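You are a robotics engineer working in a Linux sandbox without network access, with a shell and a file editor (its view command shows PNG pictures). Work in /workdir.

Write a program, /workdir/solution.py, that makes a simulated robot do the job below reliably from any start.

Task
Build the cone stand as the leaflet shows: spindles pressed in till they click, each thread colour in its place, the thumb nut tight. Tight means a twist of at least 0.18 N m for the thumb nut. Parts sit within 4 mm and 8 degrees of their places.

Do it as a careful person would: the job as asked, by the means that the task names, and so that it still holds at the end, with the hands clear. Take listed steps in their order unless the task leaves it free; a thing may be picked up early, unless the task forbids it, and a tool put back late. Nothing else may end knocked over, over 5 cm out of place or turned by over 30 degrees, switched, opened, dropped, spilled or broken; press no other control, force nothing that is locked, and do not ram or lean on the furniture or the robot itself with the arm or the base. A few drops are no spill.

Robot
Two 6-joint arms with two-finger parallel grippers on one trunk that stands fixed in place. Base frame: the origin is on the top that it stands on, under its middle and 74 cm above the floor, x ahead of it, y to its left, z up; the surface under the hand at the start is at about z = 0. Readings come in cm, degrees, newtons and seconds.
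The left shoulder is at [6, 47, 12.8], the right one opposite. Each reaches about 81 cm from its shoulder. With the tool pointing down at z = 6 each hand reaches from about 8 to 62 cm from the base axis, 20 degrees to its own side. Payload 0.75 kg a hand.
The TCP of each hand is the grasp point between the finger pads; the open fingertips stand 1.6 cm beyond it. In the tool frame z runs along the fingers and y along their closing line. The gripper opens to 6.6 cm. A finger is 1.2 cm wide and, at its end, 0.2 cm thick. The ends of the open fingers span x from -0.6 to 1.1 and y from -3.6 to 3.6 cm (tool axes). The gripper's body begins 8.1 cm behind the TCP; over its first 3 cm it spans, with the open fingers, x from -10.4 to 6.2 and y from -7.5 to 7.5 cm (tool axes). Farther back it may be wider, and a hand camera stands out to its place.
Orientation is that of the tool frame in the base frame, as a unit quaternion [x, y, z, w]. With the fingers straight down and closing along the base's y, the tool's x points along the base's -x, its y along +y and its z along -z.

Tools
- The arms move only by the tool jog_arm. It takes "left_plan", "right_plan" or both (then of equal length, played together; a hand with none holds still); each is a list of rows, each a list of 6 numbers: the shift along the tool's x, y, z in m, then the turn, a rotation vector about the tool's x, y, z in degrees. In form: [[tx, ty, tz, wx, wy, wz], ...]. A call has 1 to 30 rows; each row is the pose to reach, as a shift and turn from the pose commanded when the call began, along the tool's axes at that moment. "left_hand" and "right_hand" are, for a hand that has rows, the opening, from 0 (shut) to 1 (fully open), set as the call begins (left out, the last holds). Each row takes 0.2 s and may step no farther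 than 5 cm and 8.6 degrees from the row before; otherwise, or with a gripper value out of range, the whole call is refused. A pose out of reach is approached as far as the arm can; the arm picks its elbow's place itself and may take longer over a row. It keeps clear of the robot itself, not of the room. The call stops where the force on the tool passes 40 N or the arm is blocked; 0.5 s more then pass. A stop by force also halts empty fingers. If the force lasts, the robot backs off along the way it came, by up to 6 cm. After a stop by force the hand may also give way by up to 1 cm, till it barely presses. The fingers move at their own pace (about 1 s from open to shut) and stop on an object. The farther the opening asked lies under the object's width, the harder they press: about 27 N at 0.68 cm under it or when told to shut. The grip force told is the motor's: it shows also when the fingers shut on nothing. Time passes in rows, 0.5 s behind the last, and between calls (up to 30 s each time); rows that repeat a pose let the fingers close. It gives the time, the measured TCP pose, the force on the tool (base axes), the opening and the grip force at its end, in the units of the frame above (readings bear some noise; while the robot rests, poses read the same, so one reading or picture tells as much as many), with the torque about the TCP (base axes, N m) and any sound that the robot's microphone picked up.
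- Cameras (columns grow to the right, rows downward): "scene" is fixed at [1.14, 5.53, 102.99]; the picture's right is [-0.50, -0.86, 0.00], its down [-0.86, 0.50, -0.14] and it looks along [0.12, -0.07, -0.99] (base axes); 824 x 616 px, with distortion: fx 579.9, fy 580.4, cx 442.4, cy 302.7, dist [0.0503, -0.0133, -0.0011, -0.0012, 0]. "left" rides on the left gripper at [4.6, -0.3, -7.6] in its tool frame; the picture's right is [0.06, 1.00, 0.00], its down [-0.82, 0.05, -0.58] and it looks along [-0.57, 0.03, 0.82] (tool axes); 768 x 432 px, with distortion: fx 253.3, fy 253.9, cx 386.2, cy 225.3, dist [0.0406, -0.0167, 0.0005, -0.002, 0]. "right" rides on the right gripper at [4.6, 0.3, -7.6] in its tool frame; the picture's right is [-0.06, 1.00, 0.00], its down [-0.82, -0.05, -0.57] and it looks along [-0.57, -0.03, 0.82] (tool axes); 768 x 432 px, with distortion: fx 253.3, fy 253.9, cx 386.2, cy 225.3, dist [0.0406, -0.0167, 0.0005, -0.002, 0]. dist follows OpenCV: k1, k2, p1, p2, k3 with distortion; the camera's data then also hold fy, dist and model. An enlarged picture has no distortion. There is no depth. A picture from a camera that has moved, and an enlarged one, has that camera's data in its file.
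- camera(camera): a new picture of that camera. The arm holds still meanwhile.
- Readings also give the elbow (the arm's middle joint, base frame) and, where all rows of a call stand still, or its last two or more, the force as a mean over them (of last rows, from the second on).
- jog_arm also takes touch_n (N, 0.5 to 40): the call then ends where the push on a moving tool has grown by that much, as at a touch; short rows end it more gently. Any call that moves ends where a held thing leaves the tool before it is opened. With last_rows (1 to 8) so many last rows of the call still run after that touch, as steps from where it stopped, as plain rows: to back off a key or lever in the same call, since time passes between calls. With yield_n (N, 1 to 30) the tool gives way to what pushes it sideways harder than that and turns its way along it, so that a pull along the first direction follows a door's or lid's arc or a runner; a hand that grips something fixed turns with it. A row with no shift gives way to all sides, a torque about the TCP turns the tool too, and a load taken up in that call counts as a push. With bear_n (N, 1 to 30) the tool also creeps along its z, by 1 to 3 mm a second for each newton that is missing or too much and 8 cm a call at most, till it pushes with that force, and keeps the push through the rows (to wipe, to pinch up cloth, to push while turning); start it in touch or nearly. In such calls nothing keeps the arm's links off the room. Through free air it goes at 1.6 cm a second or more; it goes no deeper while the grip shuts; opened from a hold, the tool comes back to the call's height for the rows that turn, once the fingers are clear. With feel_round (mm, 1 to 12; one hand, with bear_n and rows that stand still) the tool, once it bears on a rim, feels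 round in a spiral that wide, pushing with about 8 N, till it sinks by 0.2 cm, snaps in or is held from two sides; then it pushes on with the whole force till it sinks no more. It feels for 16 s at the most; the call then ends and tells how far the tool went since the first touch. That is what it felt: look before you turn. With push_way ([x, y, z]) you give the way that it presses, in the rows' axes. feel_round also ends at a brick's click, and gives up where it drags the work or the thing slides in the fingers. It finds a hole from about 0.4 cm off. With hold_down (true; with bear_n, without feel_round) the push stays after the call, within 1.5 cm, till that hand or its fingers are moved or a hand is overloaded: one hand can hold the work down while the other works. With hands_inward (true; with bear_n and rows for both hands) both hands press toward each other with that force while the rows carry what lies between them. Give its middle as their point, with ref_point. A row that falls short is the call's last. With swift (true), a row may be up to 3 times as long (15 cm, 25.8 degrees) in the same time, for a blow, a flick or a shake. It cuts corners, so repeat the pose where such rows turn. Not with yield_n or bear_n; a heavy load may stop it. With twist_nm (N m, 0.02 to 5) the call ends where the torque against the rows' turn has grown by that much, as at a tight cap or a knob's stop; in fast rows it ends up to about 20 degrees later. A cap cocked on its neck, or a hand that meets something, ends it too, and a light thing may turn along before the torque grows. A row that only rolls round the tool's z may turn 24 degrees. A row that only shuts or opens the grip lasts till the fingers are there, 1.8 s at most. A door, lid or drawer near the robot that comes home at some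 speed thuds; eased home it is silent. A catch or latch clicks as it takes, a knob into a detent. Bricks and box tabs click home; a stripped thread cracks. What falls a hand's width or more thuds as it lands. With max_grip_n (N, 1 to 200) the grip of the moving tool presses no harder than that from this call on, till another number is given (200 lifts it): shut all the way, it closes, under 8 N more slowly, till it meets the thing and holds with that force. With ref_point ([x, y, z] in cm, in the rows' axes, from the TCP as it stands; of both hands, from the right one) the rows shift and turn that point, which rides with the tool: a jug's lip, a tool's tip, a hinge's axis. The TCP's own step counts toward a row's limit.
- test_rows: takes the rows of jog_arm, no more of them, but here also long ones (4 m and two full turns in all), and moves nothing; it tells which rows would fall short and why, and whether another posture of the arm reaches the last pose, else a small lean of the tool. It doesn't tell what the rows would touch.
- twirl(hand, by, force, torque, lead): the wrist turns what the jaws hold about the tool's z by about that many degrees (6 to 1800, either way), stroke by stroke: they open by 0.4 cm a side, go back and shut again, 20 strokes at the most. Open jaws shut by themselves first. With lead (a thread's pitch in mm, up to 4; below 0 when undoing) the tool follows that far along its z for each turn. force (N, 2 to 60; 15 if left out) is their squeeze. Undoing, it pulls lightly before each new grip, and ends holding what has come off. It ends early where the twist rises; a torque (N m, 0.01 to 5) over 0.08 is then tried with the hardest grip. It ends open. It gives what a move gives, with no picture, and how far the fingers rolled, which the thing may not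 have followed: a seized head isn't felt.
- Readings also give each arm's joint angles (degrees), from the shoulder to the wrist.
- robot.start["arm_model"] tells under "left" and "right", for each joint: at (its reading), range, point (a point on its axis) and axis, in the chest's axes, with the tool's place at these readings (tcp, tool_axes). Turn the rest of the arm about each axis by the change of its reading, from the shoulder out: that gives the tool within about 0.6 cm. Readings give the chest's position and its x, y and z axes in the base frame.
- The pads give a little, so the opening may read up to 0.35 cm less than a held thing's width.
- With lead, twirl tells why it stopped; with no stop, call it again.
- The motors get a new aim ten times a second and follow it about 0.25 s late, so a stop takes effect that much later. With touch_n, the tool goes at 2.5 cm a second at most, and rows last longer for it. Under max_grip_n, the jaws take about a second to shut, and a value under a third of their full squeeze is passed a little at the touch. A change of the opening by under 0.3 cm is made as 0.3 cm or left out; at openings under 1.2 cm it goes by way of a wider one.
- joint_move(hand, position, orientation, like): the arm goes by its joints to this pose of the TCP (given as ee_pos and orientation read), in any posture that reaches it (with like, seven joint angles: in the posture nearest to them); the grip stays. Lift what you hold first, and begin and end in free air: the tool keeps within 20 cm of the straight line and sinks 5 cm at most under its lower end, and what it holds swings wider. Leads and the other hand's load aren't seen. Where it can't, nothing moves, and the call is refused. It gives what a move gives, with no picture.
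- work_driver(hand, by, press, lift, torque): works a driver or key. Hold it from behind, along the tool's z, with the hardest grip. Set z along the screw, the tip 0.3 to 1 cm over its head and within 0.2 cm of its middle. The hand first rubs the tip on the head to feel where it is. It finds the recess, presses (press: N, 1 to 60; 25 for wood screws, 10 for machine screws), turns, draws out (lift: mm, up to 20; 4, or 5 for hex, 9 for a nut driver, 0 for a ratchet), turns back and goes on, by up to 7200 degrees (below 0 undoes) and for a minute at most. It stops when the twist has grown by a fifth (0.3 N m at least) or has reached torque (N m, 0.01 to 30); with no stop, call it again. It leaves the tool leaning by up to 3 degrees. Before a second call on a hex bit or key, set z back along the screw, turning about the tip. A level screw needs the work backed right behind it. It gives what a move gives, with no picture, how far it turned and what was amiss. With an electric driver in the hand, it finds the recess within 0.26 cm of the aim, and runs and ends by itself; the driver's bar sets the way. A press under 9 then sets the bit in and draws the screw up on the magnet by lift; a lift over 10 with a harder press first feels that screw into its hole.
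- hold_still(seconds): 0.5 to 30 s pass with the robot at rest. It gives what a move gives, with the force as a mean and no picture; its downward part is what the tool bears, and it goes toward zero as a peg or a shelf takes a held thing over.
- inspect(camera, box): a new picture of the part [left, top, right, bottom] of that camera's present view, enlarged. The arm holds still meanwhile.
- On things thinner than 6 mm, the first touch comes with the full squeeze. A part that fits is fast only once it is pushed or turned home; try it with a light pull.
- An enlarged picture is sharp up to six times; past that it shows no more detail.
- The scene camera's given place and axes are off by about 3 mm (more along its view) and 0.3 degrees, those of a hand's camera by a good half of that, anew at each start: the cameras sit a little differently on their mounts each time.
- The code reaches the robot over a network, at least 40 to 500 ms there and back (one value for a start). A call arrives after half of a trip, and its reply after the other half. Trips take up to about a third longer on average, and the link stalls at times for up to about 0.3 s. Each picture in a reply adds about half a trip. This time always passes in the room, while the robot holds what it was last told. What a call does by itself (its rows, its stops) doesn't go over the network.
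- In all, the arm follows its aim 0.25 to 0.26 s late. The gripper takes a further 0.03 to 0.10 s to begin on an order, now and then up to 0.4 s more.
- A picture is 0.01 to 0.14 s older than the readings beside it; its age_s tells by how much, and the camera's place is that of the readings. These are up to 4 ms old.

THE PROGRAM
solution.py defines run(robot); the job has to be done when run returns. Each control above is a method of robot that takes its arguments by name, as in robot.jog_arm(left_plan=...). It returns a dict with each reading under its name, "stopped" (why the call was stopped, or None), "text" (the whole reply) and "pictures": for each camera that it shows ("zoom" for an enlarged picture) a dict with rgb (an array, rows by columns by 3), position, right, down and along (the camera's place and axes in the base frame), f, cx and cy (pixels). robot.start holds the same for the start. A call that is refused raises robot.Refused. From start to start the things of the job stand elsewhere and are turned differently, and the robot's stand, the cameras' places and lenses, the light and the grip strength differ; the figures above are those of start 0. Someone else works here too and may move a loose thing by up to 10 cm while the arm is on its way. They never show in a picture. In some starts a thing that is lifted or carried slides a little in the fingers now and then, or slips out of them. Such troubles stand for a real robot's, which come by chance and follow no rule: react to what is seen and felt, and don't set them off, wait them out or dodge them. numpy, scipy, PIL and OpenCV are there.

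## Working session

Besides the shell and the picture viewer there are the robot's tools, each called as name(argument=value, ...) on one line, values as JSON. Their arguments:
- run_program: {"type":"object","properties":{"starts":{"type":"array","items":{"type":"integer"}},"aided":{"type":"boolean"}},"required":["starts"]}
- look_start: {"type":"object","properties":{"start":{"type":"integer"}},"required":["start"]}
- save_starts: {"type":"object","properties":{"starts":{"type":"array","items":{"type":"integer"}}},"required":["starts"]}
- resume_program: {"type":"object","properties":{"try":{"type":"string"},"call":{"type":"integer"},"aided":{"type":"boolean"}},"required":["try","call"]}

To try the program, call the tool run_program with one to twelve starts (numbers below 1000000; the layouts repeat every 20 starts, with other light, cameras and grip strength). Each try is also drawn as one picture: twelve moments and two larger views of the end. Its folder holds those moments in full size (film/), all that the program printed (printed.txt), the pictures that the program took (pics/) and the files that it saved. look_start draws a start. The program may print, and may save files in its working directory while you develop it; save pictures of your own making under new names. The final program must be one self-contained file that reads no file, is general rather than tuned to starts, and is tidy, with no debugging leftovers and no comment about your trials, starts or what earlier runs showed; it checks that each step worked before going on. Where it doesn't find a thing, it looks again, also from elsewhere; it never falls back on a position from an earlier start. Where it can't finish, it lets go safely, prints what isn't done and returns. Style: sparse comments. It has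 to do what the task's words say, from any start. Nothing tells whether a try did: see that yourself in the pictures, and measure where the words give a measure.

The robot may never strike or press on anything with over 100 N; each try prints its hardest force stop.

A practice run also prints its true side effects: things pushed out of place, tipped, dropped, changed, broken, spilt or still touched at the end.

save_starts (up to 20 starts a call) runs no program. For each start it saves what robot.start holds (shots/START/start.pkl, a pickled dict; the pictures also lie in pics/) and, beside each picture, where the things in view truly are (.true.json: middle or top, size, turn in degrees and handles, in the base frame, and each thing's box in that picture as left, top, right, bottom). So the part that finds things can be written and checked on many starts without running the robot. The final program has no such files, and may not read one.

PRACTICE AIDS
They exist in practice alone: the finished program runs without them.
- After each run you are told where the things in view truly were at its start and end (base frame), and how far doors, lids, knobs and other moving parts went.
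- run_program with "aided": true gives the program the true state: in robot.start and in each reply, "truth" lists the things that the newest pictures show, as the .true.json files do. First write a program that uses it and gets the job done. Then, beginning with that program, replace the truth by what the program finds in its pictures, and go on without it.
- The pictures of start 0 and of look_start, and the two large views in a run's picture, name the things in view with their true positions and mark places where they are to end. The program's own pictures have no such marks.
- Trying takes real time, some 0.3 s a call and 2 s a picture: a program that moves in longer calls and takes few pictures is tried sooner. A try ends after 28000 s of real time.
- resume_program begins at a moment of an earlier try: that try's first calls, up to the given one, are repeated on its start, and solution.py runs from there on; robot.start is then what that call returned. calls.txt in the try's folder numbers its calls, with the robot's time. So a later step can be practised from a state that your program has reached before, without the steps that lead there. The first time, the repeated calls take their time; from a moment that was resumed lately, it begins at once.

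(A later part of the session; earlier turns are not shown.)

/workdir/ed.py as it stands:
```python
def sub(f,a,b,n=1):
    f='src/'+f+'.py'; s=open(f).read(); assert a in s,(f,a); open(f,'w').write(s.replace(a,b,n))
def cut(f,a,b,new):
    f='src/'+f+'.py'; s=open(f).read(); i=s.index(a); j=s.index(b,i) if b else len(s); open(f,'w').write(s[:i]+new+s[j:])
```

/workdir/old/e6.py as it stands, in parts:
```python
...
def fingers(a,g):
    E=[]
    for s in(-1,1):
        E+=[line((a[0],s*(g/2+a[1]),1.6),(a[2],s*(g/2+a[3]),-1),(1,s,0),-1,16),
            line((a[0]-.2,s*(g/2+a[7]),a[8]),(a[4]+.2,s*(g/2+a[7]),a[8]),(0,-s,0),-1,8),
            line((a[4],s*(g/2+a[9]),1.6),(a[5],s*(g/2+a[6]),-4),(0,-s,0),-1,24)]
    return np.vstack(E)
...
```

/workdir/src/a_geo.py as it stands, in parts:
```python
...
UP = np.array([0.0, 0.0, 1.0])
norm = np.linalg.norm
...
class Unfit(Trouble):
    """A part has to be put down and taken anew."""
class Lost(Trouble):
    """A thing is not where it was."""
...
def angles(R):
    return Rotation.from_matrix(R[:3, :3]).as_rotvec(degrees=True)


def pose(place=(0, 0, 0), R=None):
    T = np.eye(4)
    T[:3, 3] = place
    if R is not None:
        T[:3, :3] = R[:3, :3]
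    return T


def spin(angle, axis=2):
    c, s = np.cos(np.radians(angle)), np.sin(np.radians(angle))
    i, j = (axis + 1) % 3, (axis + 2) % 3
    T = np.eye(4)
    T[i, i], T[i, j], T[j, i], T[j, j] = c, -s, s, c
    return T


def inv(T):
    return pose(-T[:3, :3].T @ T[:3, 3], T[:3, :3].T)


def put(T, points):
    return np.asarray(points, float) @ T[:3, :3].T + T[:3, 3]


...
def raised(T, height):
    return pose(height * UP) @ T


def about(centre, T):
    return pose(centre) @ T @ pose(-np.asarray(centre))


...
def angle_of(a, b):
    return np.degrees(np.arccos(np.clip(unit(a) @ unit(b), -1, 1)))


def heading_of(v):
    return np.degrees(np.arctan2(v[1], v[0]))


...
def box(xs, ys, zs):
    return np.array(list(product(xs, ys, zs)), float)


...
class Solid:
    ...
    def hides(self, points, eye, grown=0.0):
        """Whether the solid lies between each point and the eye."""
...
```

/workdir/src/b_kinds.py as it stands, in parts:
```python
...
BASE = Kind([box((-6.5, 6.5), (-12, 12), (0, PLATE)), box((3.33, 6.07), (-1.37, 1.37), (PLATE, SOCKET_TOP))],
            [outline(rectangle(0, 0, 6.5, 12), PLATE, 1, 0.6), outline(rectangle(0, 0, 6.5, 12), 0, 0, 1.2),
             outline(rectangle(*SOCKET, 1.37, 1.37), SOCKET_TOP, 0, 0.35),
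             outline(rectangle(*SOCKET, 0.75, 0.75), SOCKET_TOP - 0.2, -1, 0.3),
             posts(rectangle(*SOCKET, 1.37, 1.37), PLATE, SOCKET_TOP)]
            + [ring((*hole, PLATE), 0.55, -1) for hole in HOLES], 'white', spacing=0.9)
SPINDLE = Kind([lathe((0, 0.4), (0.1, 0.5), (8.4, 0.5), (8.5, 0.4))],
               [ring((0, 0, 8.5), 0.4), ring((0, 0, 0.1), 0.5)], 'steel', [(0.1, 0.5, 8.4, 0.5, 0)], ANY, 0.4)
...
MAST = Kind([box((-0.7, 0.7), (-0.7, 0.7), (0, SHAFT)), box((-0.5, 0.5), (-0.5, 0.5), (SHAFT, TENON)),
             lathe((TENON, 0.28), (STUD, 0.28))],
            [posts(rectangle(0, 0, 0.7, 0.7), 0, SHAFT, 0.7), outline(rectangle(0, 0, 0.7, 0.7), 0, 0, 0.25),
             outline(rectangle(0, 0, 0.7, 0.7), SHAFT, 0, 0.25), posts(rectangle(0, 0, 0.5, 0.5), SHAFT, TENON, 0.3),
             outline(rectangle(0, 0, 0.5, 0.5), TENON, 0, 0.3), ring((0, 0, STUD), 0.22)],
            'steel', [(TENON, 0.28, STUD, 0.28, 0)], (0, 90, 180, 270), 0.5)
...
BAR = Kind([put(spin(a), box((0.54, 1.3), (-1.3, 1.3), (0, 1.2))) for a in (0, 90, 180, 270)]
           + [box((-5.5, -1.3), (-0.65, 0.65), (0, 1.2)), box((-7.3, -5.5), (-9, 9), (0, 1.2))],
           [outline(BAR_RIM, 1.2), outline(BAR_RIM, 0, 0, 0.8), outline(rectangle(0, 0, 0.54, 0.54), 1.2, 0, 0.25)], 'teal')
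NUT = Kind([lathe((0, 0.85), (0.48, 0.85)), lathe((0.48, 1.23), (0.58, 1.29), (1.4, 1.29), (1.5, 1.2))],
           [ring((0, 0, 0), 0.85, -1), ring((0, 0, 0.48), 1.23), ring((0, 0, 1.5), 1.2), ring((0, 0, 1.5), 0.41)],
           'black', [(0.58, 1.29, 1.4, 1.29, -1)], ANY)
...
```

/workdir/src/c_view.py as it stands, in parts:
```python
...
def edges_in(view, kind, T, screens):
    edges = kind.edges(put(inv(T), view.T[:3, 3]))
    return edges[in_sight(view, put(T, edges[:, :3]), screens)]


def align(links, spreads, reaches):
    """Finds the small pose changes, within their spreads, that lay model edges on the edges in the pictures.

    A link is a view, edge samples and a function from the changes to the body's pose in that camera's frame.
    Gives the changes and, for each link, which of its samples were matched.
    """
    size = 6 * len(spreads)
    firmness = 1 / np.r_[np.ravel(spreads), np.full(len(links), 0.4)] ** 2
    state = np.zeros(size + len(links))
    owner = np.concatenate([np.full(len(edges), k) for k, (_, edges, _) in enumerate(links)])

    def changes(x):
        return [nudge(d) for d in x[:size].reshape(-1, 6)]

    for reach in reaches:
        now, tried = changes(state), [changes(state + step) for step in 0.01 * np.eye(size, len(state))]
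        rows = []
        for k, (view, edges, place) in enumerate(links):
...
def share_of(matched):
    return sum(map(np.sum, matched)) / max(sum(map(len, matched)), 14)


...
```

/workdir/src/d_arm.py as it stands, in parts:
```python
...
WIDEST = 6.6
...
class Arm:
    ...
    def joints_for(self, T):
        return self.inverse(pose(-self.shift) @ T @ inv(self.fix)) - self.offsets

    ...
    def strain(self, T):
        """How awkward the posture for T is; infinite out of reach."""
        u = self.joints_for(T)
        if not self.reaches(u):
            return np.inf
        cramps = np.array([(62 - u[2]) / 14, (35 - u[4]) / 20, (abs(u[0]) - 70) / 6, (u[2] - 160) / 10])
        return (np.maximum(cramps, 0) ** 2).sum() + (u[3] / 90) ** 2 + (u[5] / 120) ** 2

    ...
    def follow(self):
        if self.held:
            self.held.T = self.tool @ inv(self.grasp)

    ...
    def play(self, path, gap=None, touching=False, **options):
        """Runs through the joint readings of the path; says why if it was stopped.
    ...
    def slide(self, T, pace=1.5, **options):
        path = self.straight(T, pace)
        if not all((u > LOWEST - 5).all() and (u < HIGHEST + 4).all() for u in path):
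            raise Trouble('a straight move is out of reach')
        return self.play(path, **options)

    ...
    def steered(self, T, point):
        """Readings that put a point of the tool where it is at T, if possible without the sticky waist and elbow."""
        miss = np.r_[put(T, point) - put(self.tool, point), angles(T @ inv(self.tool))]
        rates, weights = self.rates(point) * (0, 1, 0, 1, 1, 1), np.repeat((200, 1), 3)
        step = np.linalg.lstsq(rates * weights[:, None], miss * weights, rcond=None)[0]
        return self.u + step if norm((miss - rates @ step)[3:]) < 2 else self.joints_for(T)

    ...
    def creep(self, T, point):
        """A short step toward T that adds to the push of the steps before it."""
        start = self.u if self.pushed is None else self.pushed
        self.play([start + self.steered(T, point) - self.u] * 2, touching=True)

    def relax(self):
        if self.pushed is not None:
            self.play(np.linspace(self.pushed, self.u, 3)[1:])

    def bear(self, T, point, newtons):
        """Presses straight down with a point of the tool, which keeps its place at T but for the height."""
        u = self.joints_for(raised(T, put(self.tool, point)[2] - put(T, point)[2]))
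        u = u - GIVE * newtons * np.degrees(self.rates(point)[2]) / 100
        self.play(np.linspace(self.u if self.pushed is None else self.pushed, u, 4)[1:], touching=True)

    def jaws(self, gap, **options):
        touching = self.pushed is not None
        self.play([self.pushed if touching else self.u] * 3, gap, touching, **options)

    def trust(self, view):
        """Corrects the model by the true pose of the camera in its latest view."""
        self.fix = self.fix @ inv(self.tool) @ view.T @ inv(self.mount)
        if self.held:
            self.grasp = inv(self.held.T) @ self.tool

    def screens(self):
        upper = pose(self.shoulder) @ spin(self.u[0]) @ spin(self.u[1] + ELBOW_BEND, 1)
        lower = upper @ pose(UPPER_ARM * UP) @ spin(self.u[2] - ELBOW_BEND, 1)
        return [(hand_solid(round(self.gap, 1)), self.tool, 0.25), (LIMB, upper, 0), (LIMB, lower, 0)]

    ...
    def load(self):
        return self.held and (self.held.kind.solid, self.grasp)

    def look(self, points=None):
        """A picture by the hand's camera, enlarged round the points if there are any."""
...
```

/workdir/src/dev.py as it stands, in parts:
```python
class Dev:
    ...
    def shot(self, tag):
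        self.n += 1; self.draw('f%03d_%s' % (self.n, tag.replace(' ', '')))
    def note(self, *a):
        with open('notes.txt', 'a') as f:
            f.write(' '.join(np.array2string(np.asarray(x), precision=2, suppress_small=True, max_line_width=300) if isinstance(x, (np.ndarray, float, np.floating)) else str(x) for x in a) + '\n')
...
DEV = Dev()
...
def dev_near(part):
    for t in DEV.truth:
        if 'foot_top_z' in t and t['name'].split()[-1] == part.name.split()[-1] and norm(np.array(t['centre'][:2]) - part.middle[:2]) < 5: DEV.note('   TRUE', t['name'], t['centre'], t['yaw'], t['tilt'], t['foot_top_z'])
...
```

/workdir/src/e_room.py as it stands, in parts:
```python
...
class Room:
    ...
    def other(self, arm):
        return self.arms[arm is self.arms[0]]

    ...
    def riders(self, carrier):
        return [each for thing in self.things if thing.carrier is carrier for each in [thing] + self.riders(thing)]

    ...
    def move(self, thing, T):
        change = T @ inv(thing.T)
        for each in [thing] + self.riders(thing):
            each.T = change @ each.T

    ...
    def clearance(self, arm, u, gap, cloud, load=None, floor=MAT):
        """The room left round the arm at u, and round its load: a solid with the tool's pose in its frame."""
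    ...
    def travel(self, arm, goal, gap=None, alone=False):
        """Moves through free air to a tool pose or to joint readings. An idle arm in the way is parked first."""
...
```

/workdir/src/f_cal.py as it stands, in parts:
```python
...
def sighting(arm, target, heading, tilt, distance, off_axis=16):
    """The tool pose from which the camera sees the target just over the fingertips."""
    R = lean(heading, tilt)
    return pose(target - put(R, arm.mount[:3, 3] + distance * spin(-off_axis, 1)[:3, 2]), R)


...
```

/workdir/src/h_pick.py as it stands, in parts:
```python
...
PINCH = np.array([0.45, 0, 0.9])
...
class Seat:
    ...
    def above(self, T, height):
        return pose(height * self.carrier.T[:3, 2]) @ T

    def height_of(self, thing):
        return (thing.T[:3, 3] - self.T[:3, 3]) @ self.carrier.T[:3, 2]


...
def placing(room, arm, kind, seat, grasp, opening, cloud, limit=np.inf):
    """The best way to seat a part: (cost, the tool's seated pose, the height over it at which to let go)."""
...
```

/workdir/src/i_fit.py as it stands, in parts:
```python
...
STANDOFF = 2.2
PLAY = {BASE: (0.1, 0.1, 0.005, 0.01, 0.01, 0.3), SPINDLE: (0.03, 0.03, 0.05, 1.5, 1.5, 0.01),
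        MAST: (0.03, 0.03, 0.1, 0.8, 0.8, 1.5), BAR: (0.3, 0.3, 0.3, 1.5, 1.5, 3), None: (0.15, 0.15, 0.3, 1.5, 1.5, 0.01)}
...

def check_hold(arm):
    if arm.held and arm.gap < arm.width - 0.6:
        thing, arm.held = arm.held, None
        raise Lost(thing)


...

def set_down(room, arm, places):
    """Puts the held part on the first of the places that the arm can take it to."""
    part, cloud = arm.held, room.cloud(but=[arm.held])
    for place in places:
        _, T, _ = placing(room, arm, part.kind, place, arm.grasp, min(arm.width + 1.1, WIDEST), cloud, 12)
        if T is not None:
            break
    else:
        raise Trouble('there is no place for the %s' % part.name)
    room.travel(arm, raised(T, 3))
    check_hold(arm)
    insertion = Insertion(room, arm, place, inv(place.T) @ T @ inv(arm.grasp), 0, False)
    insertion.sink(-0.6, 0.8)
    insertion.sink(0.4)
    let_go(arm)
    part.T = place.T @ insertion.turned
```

```bash
cd /workdir && python3 - <<'E'
from ed import *
cut('d_arm',"    def trust(self, view):","    def screens(self):",'''    def trust(self, view):
        """Corrects the model by the true pose of the camera in its latest view."""
        self.fix = self.fix @ inv(self.tool) @ view.T @ inv(self.mount)
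        self.follow()

''')
sub('c_view',"def align(links, spreads, reaches):","def align(links, spreads, reaches, start=0):")
sub('c_view',"""    state = np.zeros(size + len(links))
""","""    state = np.r_[np.zeros(size) + np.ravel(start), np.zeros(len(links))]
""")
cut('i_fit',"PLAY = {","def set_down(",'''PLAY = {BASE: (0.1, 0.1, 0.005, 0.01, 0.01, 0.3), SPINDLE: (0.02, 0.02, 0.01, 1.5, 1.5, 0.01),
        MAST: (0.02, 0.02, 0.01, 0.8, 0.8, 1.5), BAR: (0.05, 0.05, 0.12, 2, 2, 2), NUT: (0.03, 0.03, 0.3, 1, 1, 0.01)}
OTHER_PLAY = 0.15, 0.15, 0.3, 1.5, 1.5, 0.01
IN_HAND = 0.25, 0.06, 0.25, 0.7, 3, 0.7
HAND_ERROR = 0.3, 0.3, 0.25, 0.5, 0.5, 0.5


def watch(room, watcher, point, other_eye):
    """Brings a free hand's camera to where it sees the point from another side than the other eye; whether it did."""
    cloud, screens = room.cloud(watcher), room.screens([watcher])
    targets = point + box((-0.8, 0.8), (-0.8, 0.8), (-0.9, 0.3, 1.6))
    poses = [sighting(watcher, point, heading, tilt, distance, off_axis) for heading in range(0, 360, 15)
             for tilt, off_axis in ((10, 32), (25, 28), (40, 22), (55, 16), (66, 16)) for distance in (21, 27, 34)]
    options = []
    for T in poses + [watcher.tool]:
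        ray = put(T, watcher.mount[:3, 3]) - point
        if angle_of(-ray, put(pose(R=T), spin(-24, 1)[:3, 2])) < 17:
            alike = max(0, 65 - min(angle_of(ray, side * (other_eye - point)) for side in (-1, 1))) / 10
            stays = np.allclose(T, watcher.tool)
            options.append((watcher.strain(T) + norm(ray) / 12 + abs(angle_of(ray, UP) - 58) / 25 + alike - 1.5 * stays, T))
    best = 14, None
    for cost, T in sorted(options, key=lambda option: option[0]):
        if cost >= best[0]:
            break
        eye = put(T, watcher.mount[:3, 3])
        hidden = np.any([solid.hides(put(inv(at), targets), put(inv(at), eye), grown) for solid, at, grown in screens], 0)
        cost += 8 * hidden.mean()
        if cost < best[0] and room.clearance(watcher, watcher.joints_for(T), WIDEST, cloud) > 2.2:
            best = cost, T
    DEV.note('watch', best[0], best[1] is not None and np.array([heading_of(put(best[1], watcher.mount[:3, 3]) - point), angle_of(put(best[1], watcher.mount[:3, 3]) - point, UP)]).round())  #dev
    if best[1] is not None and not np.allclose(best[1], watcher.tool):
        room.travel(watcher, best[1], WIDEST)
    return best[1] is not None


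def rough_shift(links, shifts, index):
    """The shift at which most edges match for one of the changes of the links, given the shifts of the others."""
    D = [pose(shift) for shift in shifts]
    links = [(view, edges, lambda own, place=place: place(D[:index] + own + D[index + 1:])) for view, edges, place in links]
    best = 0.35, np.zeros(3)
    for shift in sorted(0.55 * box(*[(0, -1, 1)] * 3), key=norm)[:19]:
        (change,), matched = align(links, [(0.8, 0.8, 0.8, 0.05, 0.05, 0.05)], (0.45, 0.3, 0.2), np.r_[shift, 0, 0, 0])
        if share_of(matched) > best[0] + 0.05:
            best = share_of(matched), change[:3, 3]
        if best[0] > 0.68:
            break
    return best[1]


def gauge(room, arm, views, marks, scales):
    """Fits the marks, the held part and the poses of the cameras to the views, of which the first is the arm's.

    Gives the share of the edges that matched for each of these things.
    """
    held = [arm.held] * bool(arm.held)
    things = marks + held
    spreads = [PLAY.get(mark.kind, OTHER_PLAY) for mark in marks] + [IN_HAND] * len(held) + [HAND_ERROR] * len(views)
    for scale in scales:
        tools = {view: view.T @ inv(view.mount) for view in views}

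        def tool(D, view):
            return tools[view] @ D[len(things) + views.index(view)]

        def placed(D, thing):
            if thing is arm.held:
                return tool(D, views[0]) @ about(PINCH, D[len(marks)]) @ inv(arm.grasp)
            T = thing.T
            while thing in marks:
                T, thing = about(thing.T[:3, 3], D[marks.index(thing)]) @ T, thing.carrier
            return T

        def link(thing, view):
            hands = [(each.hand, tools[each], 0.25) for each in {view, views[0], views[-1]}]
            edges = edges_in(view, thing.kind, thing.T, room.screens([thing] + room.arms) + hands)
            return view, edges, lambda D: inv(tool(D, view) @ view.mount) @ placed(D, thing)

        links = {(thing, view): link(thing, view) for thing in things for view in views}
        start = np.zeros((len(spreads), 6))
        for k in range(len(views))[::-1] if scale == 1 else ():
            seen = [links[mark, views[k]] for mark in marks]
            if held and k == 0 < len(views) - 1 and sum(len(edges) for _, edges, _ in seen) < 25:
                seen = [links[arm.held, view] for view in views[1:]]
            start[len(things) + k, :3] = rough_shift(seen, start[:, :3], len(things) + k)
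        D, matched = align(list(links.values()), scale * np.array(spreads), scale * np.array([0.55, 0.4, 0.3, 0.22]), start)
        if scale < 1: DEV.shot('gauge ' + things[-1].name)  #dev
        DEV.note('  gauge', *[x for t, d in zip([t.name[-4:] for t in things] + ['cam'] * 3, D) for x in (t, np.r_[d[:3, 3], angles(d)])], ' '.join('%d/%d' % (m.sum(), len(m)) for m in matched), 'rough', start[len(things):, :3].ravel() if scale == 1 else '')  #dev
        poses = [placed(D, thing) for thing in things]
        for thing, T in zip(marks, poses):
            room.move(thing, T)
        for view in views:
            view.T = tool(D, view) @ view.mount
        if held:
            arm.grasp = inv(poses[-1]) @ tool(D, views[0])
        arm.trust(views[0])
    if len(views) > 1:
        room.other(arm).trust(views[-1])
    return {thing: share_of(matched[i * len(views):(i + 1) * len(views)]) for i, thing in enumerate(things)}


def find_in_hand(room, arm, views):
    """Looks for the held part wherever it may have slid or swung between the fingers."""
    part, screens, pinch = arm.held, room.screens([arm.held]), arm.tool @ pose(PINCH)
    slips = box((0, -0.8, 0.8, -1.6, 1.6), (0, -6, 6, -13, 13, -24, 24, -40, 40, -60, 60), (0, 0.8, 1.6, 2.4, -0.8))
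    best = 0, part.T
    for x, swing, z in sorted(slips, key=lambda slip: norm(slip * (1, 0.06, 0.6)))[:130]:
        M = spin(swing, 1) @ pose((x, 0, z)) @ inv(pinch) @ part.T
        links = [(view, edges_in(view, part.kind, pinch @ M, screens), lambda D, view=view: inv(view.T) @ pinch @ D[0] @ M)
                 for view in views]
        D, matched = align(links, [(0.4, 0.06, 0.4, 0.7, 5, 0.7)], (0.6, 0.35, 0.2, 0.1))
        if share_of(matched) > best[0] + 0.03:
            best = share_of(matched), pinch @ D[0] @ M
        if best[0] > 0.75:
            break
    DEV.note('  in hand', best[0], (inv(pinch) @ best[1] @ inv(part.T) @ pinch)[:3, 3], angles(inv(pinch) @ best[1] @ inv(part.T) @ pinch))  #dev
    arm.grasp = inv(best[1]) @ arm.tool
    arm.follow()


def measure(room, arm, seat, sides=1):
    """Measures a seat and the parts at it with the hand's camera, and with the other hand's from so many sides."""
    base, watcher, mouth = room.base, room.other(arm), put(seat.T, seat.entry * UP)
    near = mouth + box((-6, 6), (-6, 6), (-3, 6))
    views, eye = [], put(arm.tool, arm.mount[:3, 3])
    for _ in range(sides):
        if watch(room, watcher, mouth, eye):
            views.append(watcher.look(np.vstack([near, base.corners]) if mouth[2] < 15 else near))
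            eye = views[-1].T[:3, 3]
    views.insert(0, arm.look())
    marks = [base] + [thing for thing in room.riders(base) if norm((thing.T[:3, 3] - mouth)[:2]) < 2.5]
    shares = gauge(room, arm, views, marks, (1, 0.4))
    if max(shares[mark] for mark in marks) < 0.4:
        if sides == 2:
            raise Lost(base)
        return measure(room, arm, seat, 2)
    if arm.held and shares[arm.held] < 0.6:
        find_in_hand(room, arm, views)
        shares = gauge(room, arm, views, marks, (0.4,))
    return shares


def line_up(room, arm, seat, sides):
    """Brings the held part over its seat, and measures both."""
    part = arm.held
    for _ in range(4):
        _, T, drop = placing(room, arm, part.kind, seat, arm.grasp, min(arm.width + 1, WIDEST), room.cloud(but=[part]))
        if T is None:
            raise Unfit('the %s cannot be fitted as it is held' % part.name)
        turned = inv(seat.T) @ T @ inv(arm.grasp)
        room.travel(arm, seat.above(T, seat.entry + STANDOFF))
        shares = measure(room, arm, seat, sides)
        off = inv(seat.above(seat.T @ turned @ arm.grasp, seat.entry + STANDOFF)) @ arm.tool
        DEV.note('lined', part.name, np.array(list(shares.values())), off[:3, 3], angles(off), 'release', drop)  #dev
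        if shares[part] < 0.45:
            sides = 2
        elif norm(off[:3, 3]) < 1.6 and norm(angles(off)) < 5:
            return Insertion(room, arm, seat, turned, drop)
    raise Unfit('the %s does not show over its place' % part.name)


class Insertion:
    """A held part on its way into its seat. Heights count from the mouth that it is to pass."""

    def __init__(self, room, arm, seat, turned, drop=0.0):
        self.room, self.arm, self.part, self.seat = room, arm, arm.held, seat
        self.turned, self.drop = turned, drop
        self.mouth, self.aside = seat.entry, np.eye(4)

    def goal(self, height):
        return self.seat.above(self.seat.T @ self.aside @ self.turned @ self.arm.grasp, self.mouth + height)

    @property
    def foot(self):
        return inv(self.arm.grasp)[:3, 3]

    @property
    def height(self):
        return self.seat.height_of(self.part) - self.mouth

    def sink(self, depth, step=0.25):
        """Lets the part down in steps till it is that deep or stalls."""
        stalls = 0
        while self.height > -depth and stalls < (2 if self.height < 0.2 else 4):
            before = self.height
            self.arm.creep(self.goal(max(before - step, -depth - 0.25)), self.foot)
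            stalls = stalls + 1 if self.height > before - max(0.1, 0.25 * min(step, before + depth)) else 0
        DEV.note('  sunk', self.height, put(inv(self.seat.T), self.part.T[:3, 3])[:2], 'Fz', self.arm.force[2])  #dev

    def tap(self, depth, asides):
        """Taps the foot on the mouth at each of the asides till it sinks in that deep; whether it did."""
        for self.aside in asides:
            self.sink(depth + 0.2)
            if self.height < -depth:
                self.aside = np.eye(4)
                return True
            touch = self.height
            for _ in range(2):
                if self.height < touch + 0.2:
                    self.arm.play([self.arm.steered(self.goal(max(touch, 0) + 0.45), self.foot)] * 2)
        return False

    def is_in(self, depth):
        """Whether the cameras see the part in the mouth, and not just pushed aside in the fingers."""
        share = measure(self.room, self.arm, self.seat)[self.part]
        off = inv(self.seat.T) @ self.part.T
        DEV.note('  is in', share, self.height, off[:2, 3], angle_of(off[:3, 2], UP))  #dev
        return self.height < -0.6 * depth and norm(off[:2, 3]) < 0.6 and angle_of(off[:3, 2], UP) < 12

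    def press(self, forces, depth):
        """Presses down ever harder till it clicks or is that deep."""
        for newtons in forces:
            self.arm.bear(self.goal(self.height), self.foot, newtons)
            DEV.note('  press', newtons, self.height, put(inv(self.seat.T), self.part.T[:3, 3])[:2], 'Fz', self.arm.force[2])  #dev
            if self.arm.clicked or self.arm.reply['stopped'] or self.height < -depth:
                break


def enter(room, arm, seat, mouths):
    """Leads the held part through the mouths, each a height over the seat and the depth that shows it has passed."""
    count = 0
    for attempt in range(7):
        insertion = line_up(room, arm, seat, 2 if attempt or seat.carrier.kind is MAST else 1)
        arm.slide(insertion.goal(0.8), 0.6)
        for insertion.mouth, depth in mouths:
            taps = 3 if insertion.mouth == seat.entry else 8
            asides = [pose(put(spin(137 * k), ((0.06 + 0.02 * attempt) * (k > count), 0, 0))) for k in range(count, count + taps)]
            count += taps
            if not (insertion.tap(depth, asides) and insertion.is_in(depth)):
                break
        else:
            return insertion
        arm.slide(raised(arm.tool, seat.entry + STANDOFF - max(seat.height_of(arm.held), 0)), 0.8)
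    raise Unfit('the %s does not go in' % arm.held.name)


def let_go(arm, back=4):
    arm.held = None
    arm.relax()
    arm.jaws(min(arm.width + 1.1, WIDEST))
    arm.slide(arm.tool @ pose((0, 0, -back)), 1.0)


def withdraw(room, arm):
    """Draws the hand straight out of whatever it is at: up with a part in it, else backward."""
    arm.relax()
    cloud = room.cloud(but=[arm.held])
    for distance in range(12):
        T = raised(arm.tool, distance) if arm.held else arm.tool @ pose((0, 0, -distance))
        if room.clearance(arm, arm.joints_for(T), arm.gap, cloud, arm.load) > 1:
            if distance and arm.strain(T) < np.inf:
                arm.slide(T, 1.0)
            break


def confirm(room, arm, part, seat):
    """Checks that a part that has left the hand sits in its place."""
    for sides in (1, 2):
        part.T, part.carrier = seat.T, seat.carrier
        share = measure(room, arm, seat, sides).get(part, 0)
        DEV.note('SEATED?', part.name, share, (inv(seat.T) @ part.T)[:3, 3], angles(inv(seat.T) @ part.T)); dev_near(part)  #dev
        if share > 0.5 and abs(seat.height_of(part)) < 0.35:
            return
    part.carrier = None
    raise Lost(part)


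''')
sub('i_fit',"    check_hold(arm)\n","")
sub('i_fit',"inv(arm.grasp), 0, False)","inv(arm.grasp))")
E
python3 - <<'E'
import json
for t in (lambda x:x if isinstance(x,list) else x['things'])(json.load(open('/workdir/shots/0/pics/000_scene.true.json'))):
    if t['name'] in('thumb nut','thread guide bar'): print(t)
E
```

```text
{'name': 'thread guide bar', 'centre': [11.7, -1.3, 1.2], 'size': [18.0, 8.6, 1.2], 'yaw': 89.0, 'tilt': 0, 'foot_top_z': [0.6, 1.8], 'box': [392, 269, 486, 340]}
{'name': 'thumb nut', 'centre': [36.9, 18.8, 1.4], 'size': [2.6, 2.6, 1.5], 'yaw': 127.0, 'tilt': 0, 'foot_top_z': [0.6, 2.1], 'box': [272, 242, 288, 257]}
```

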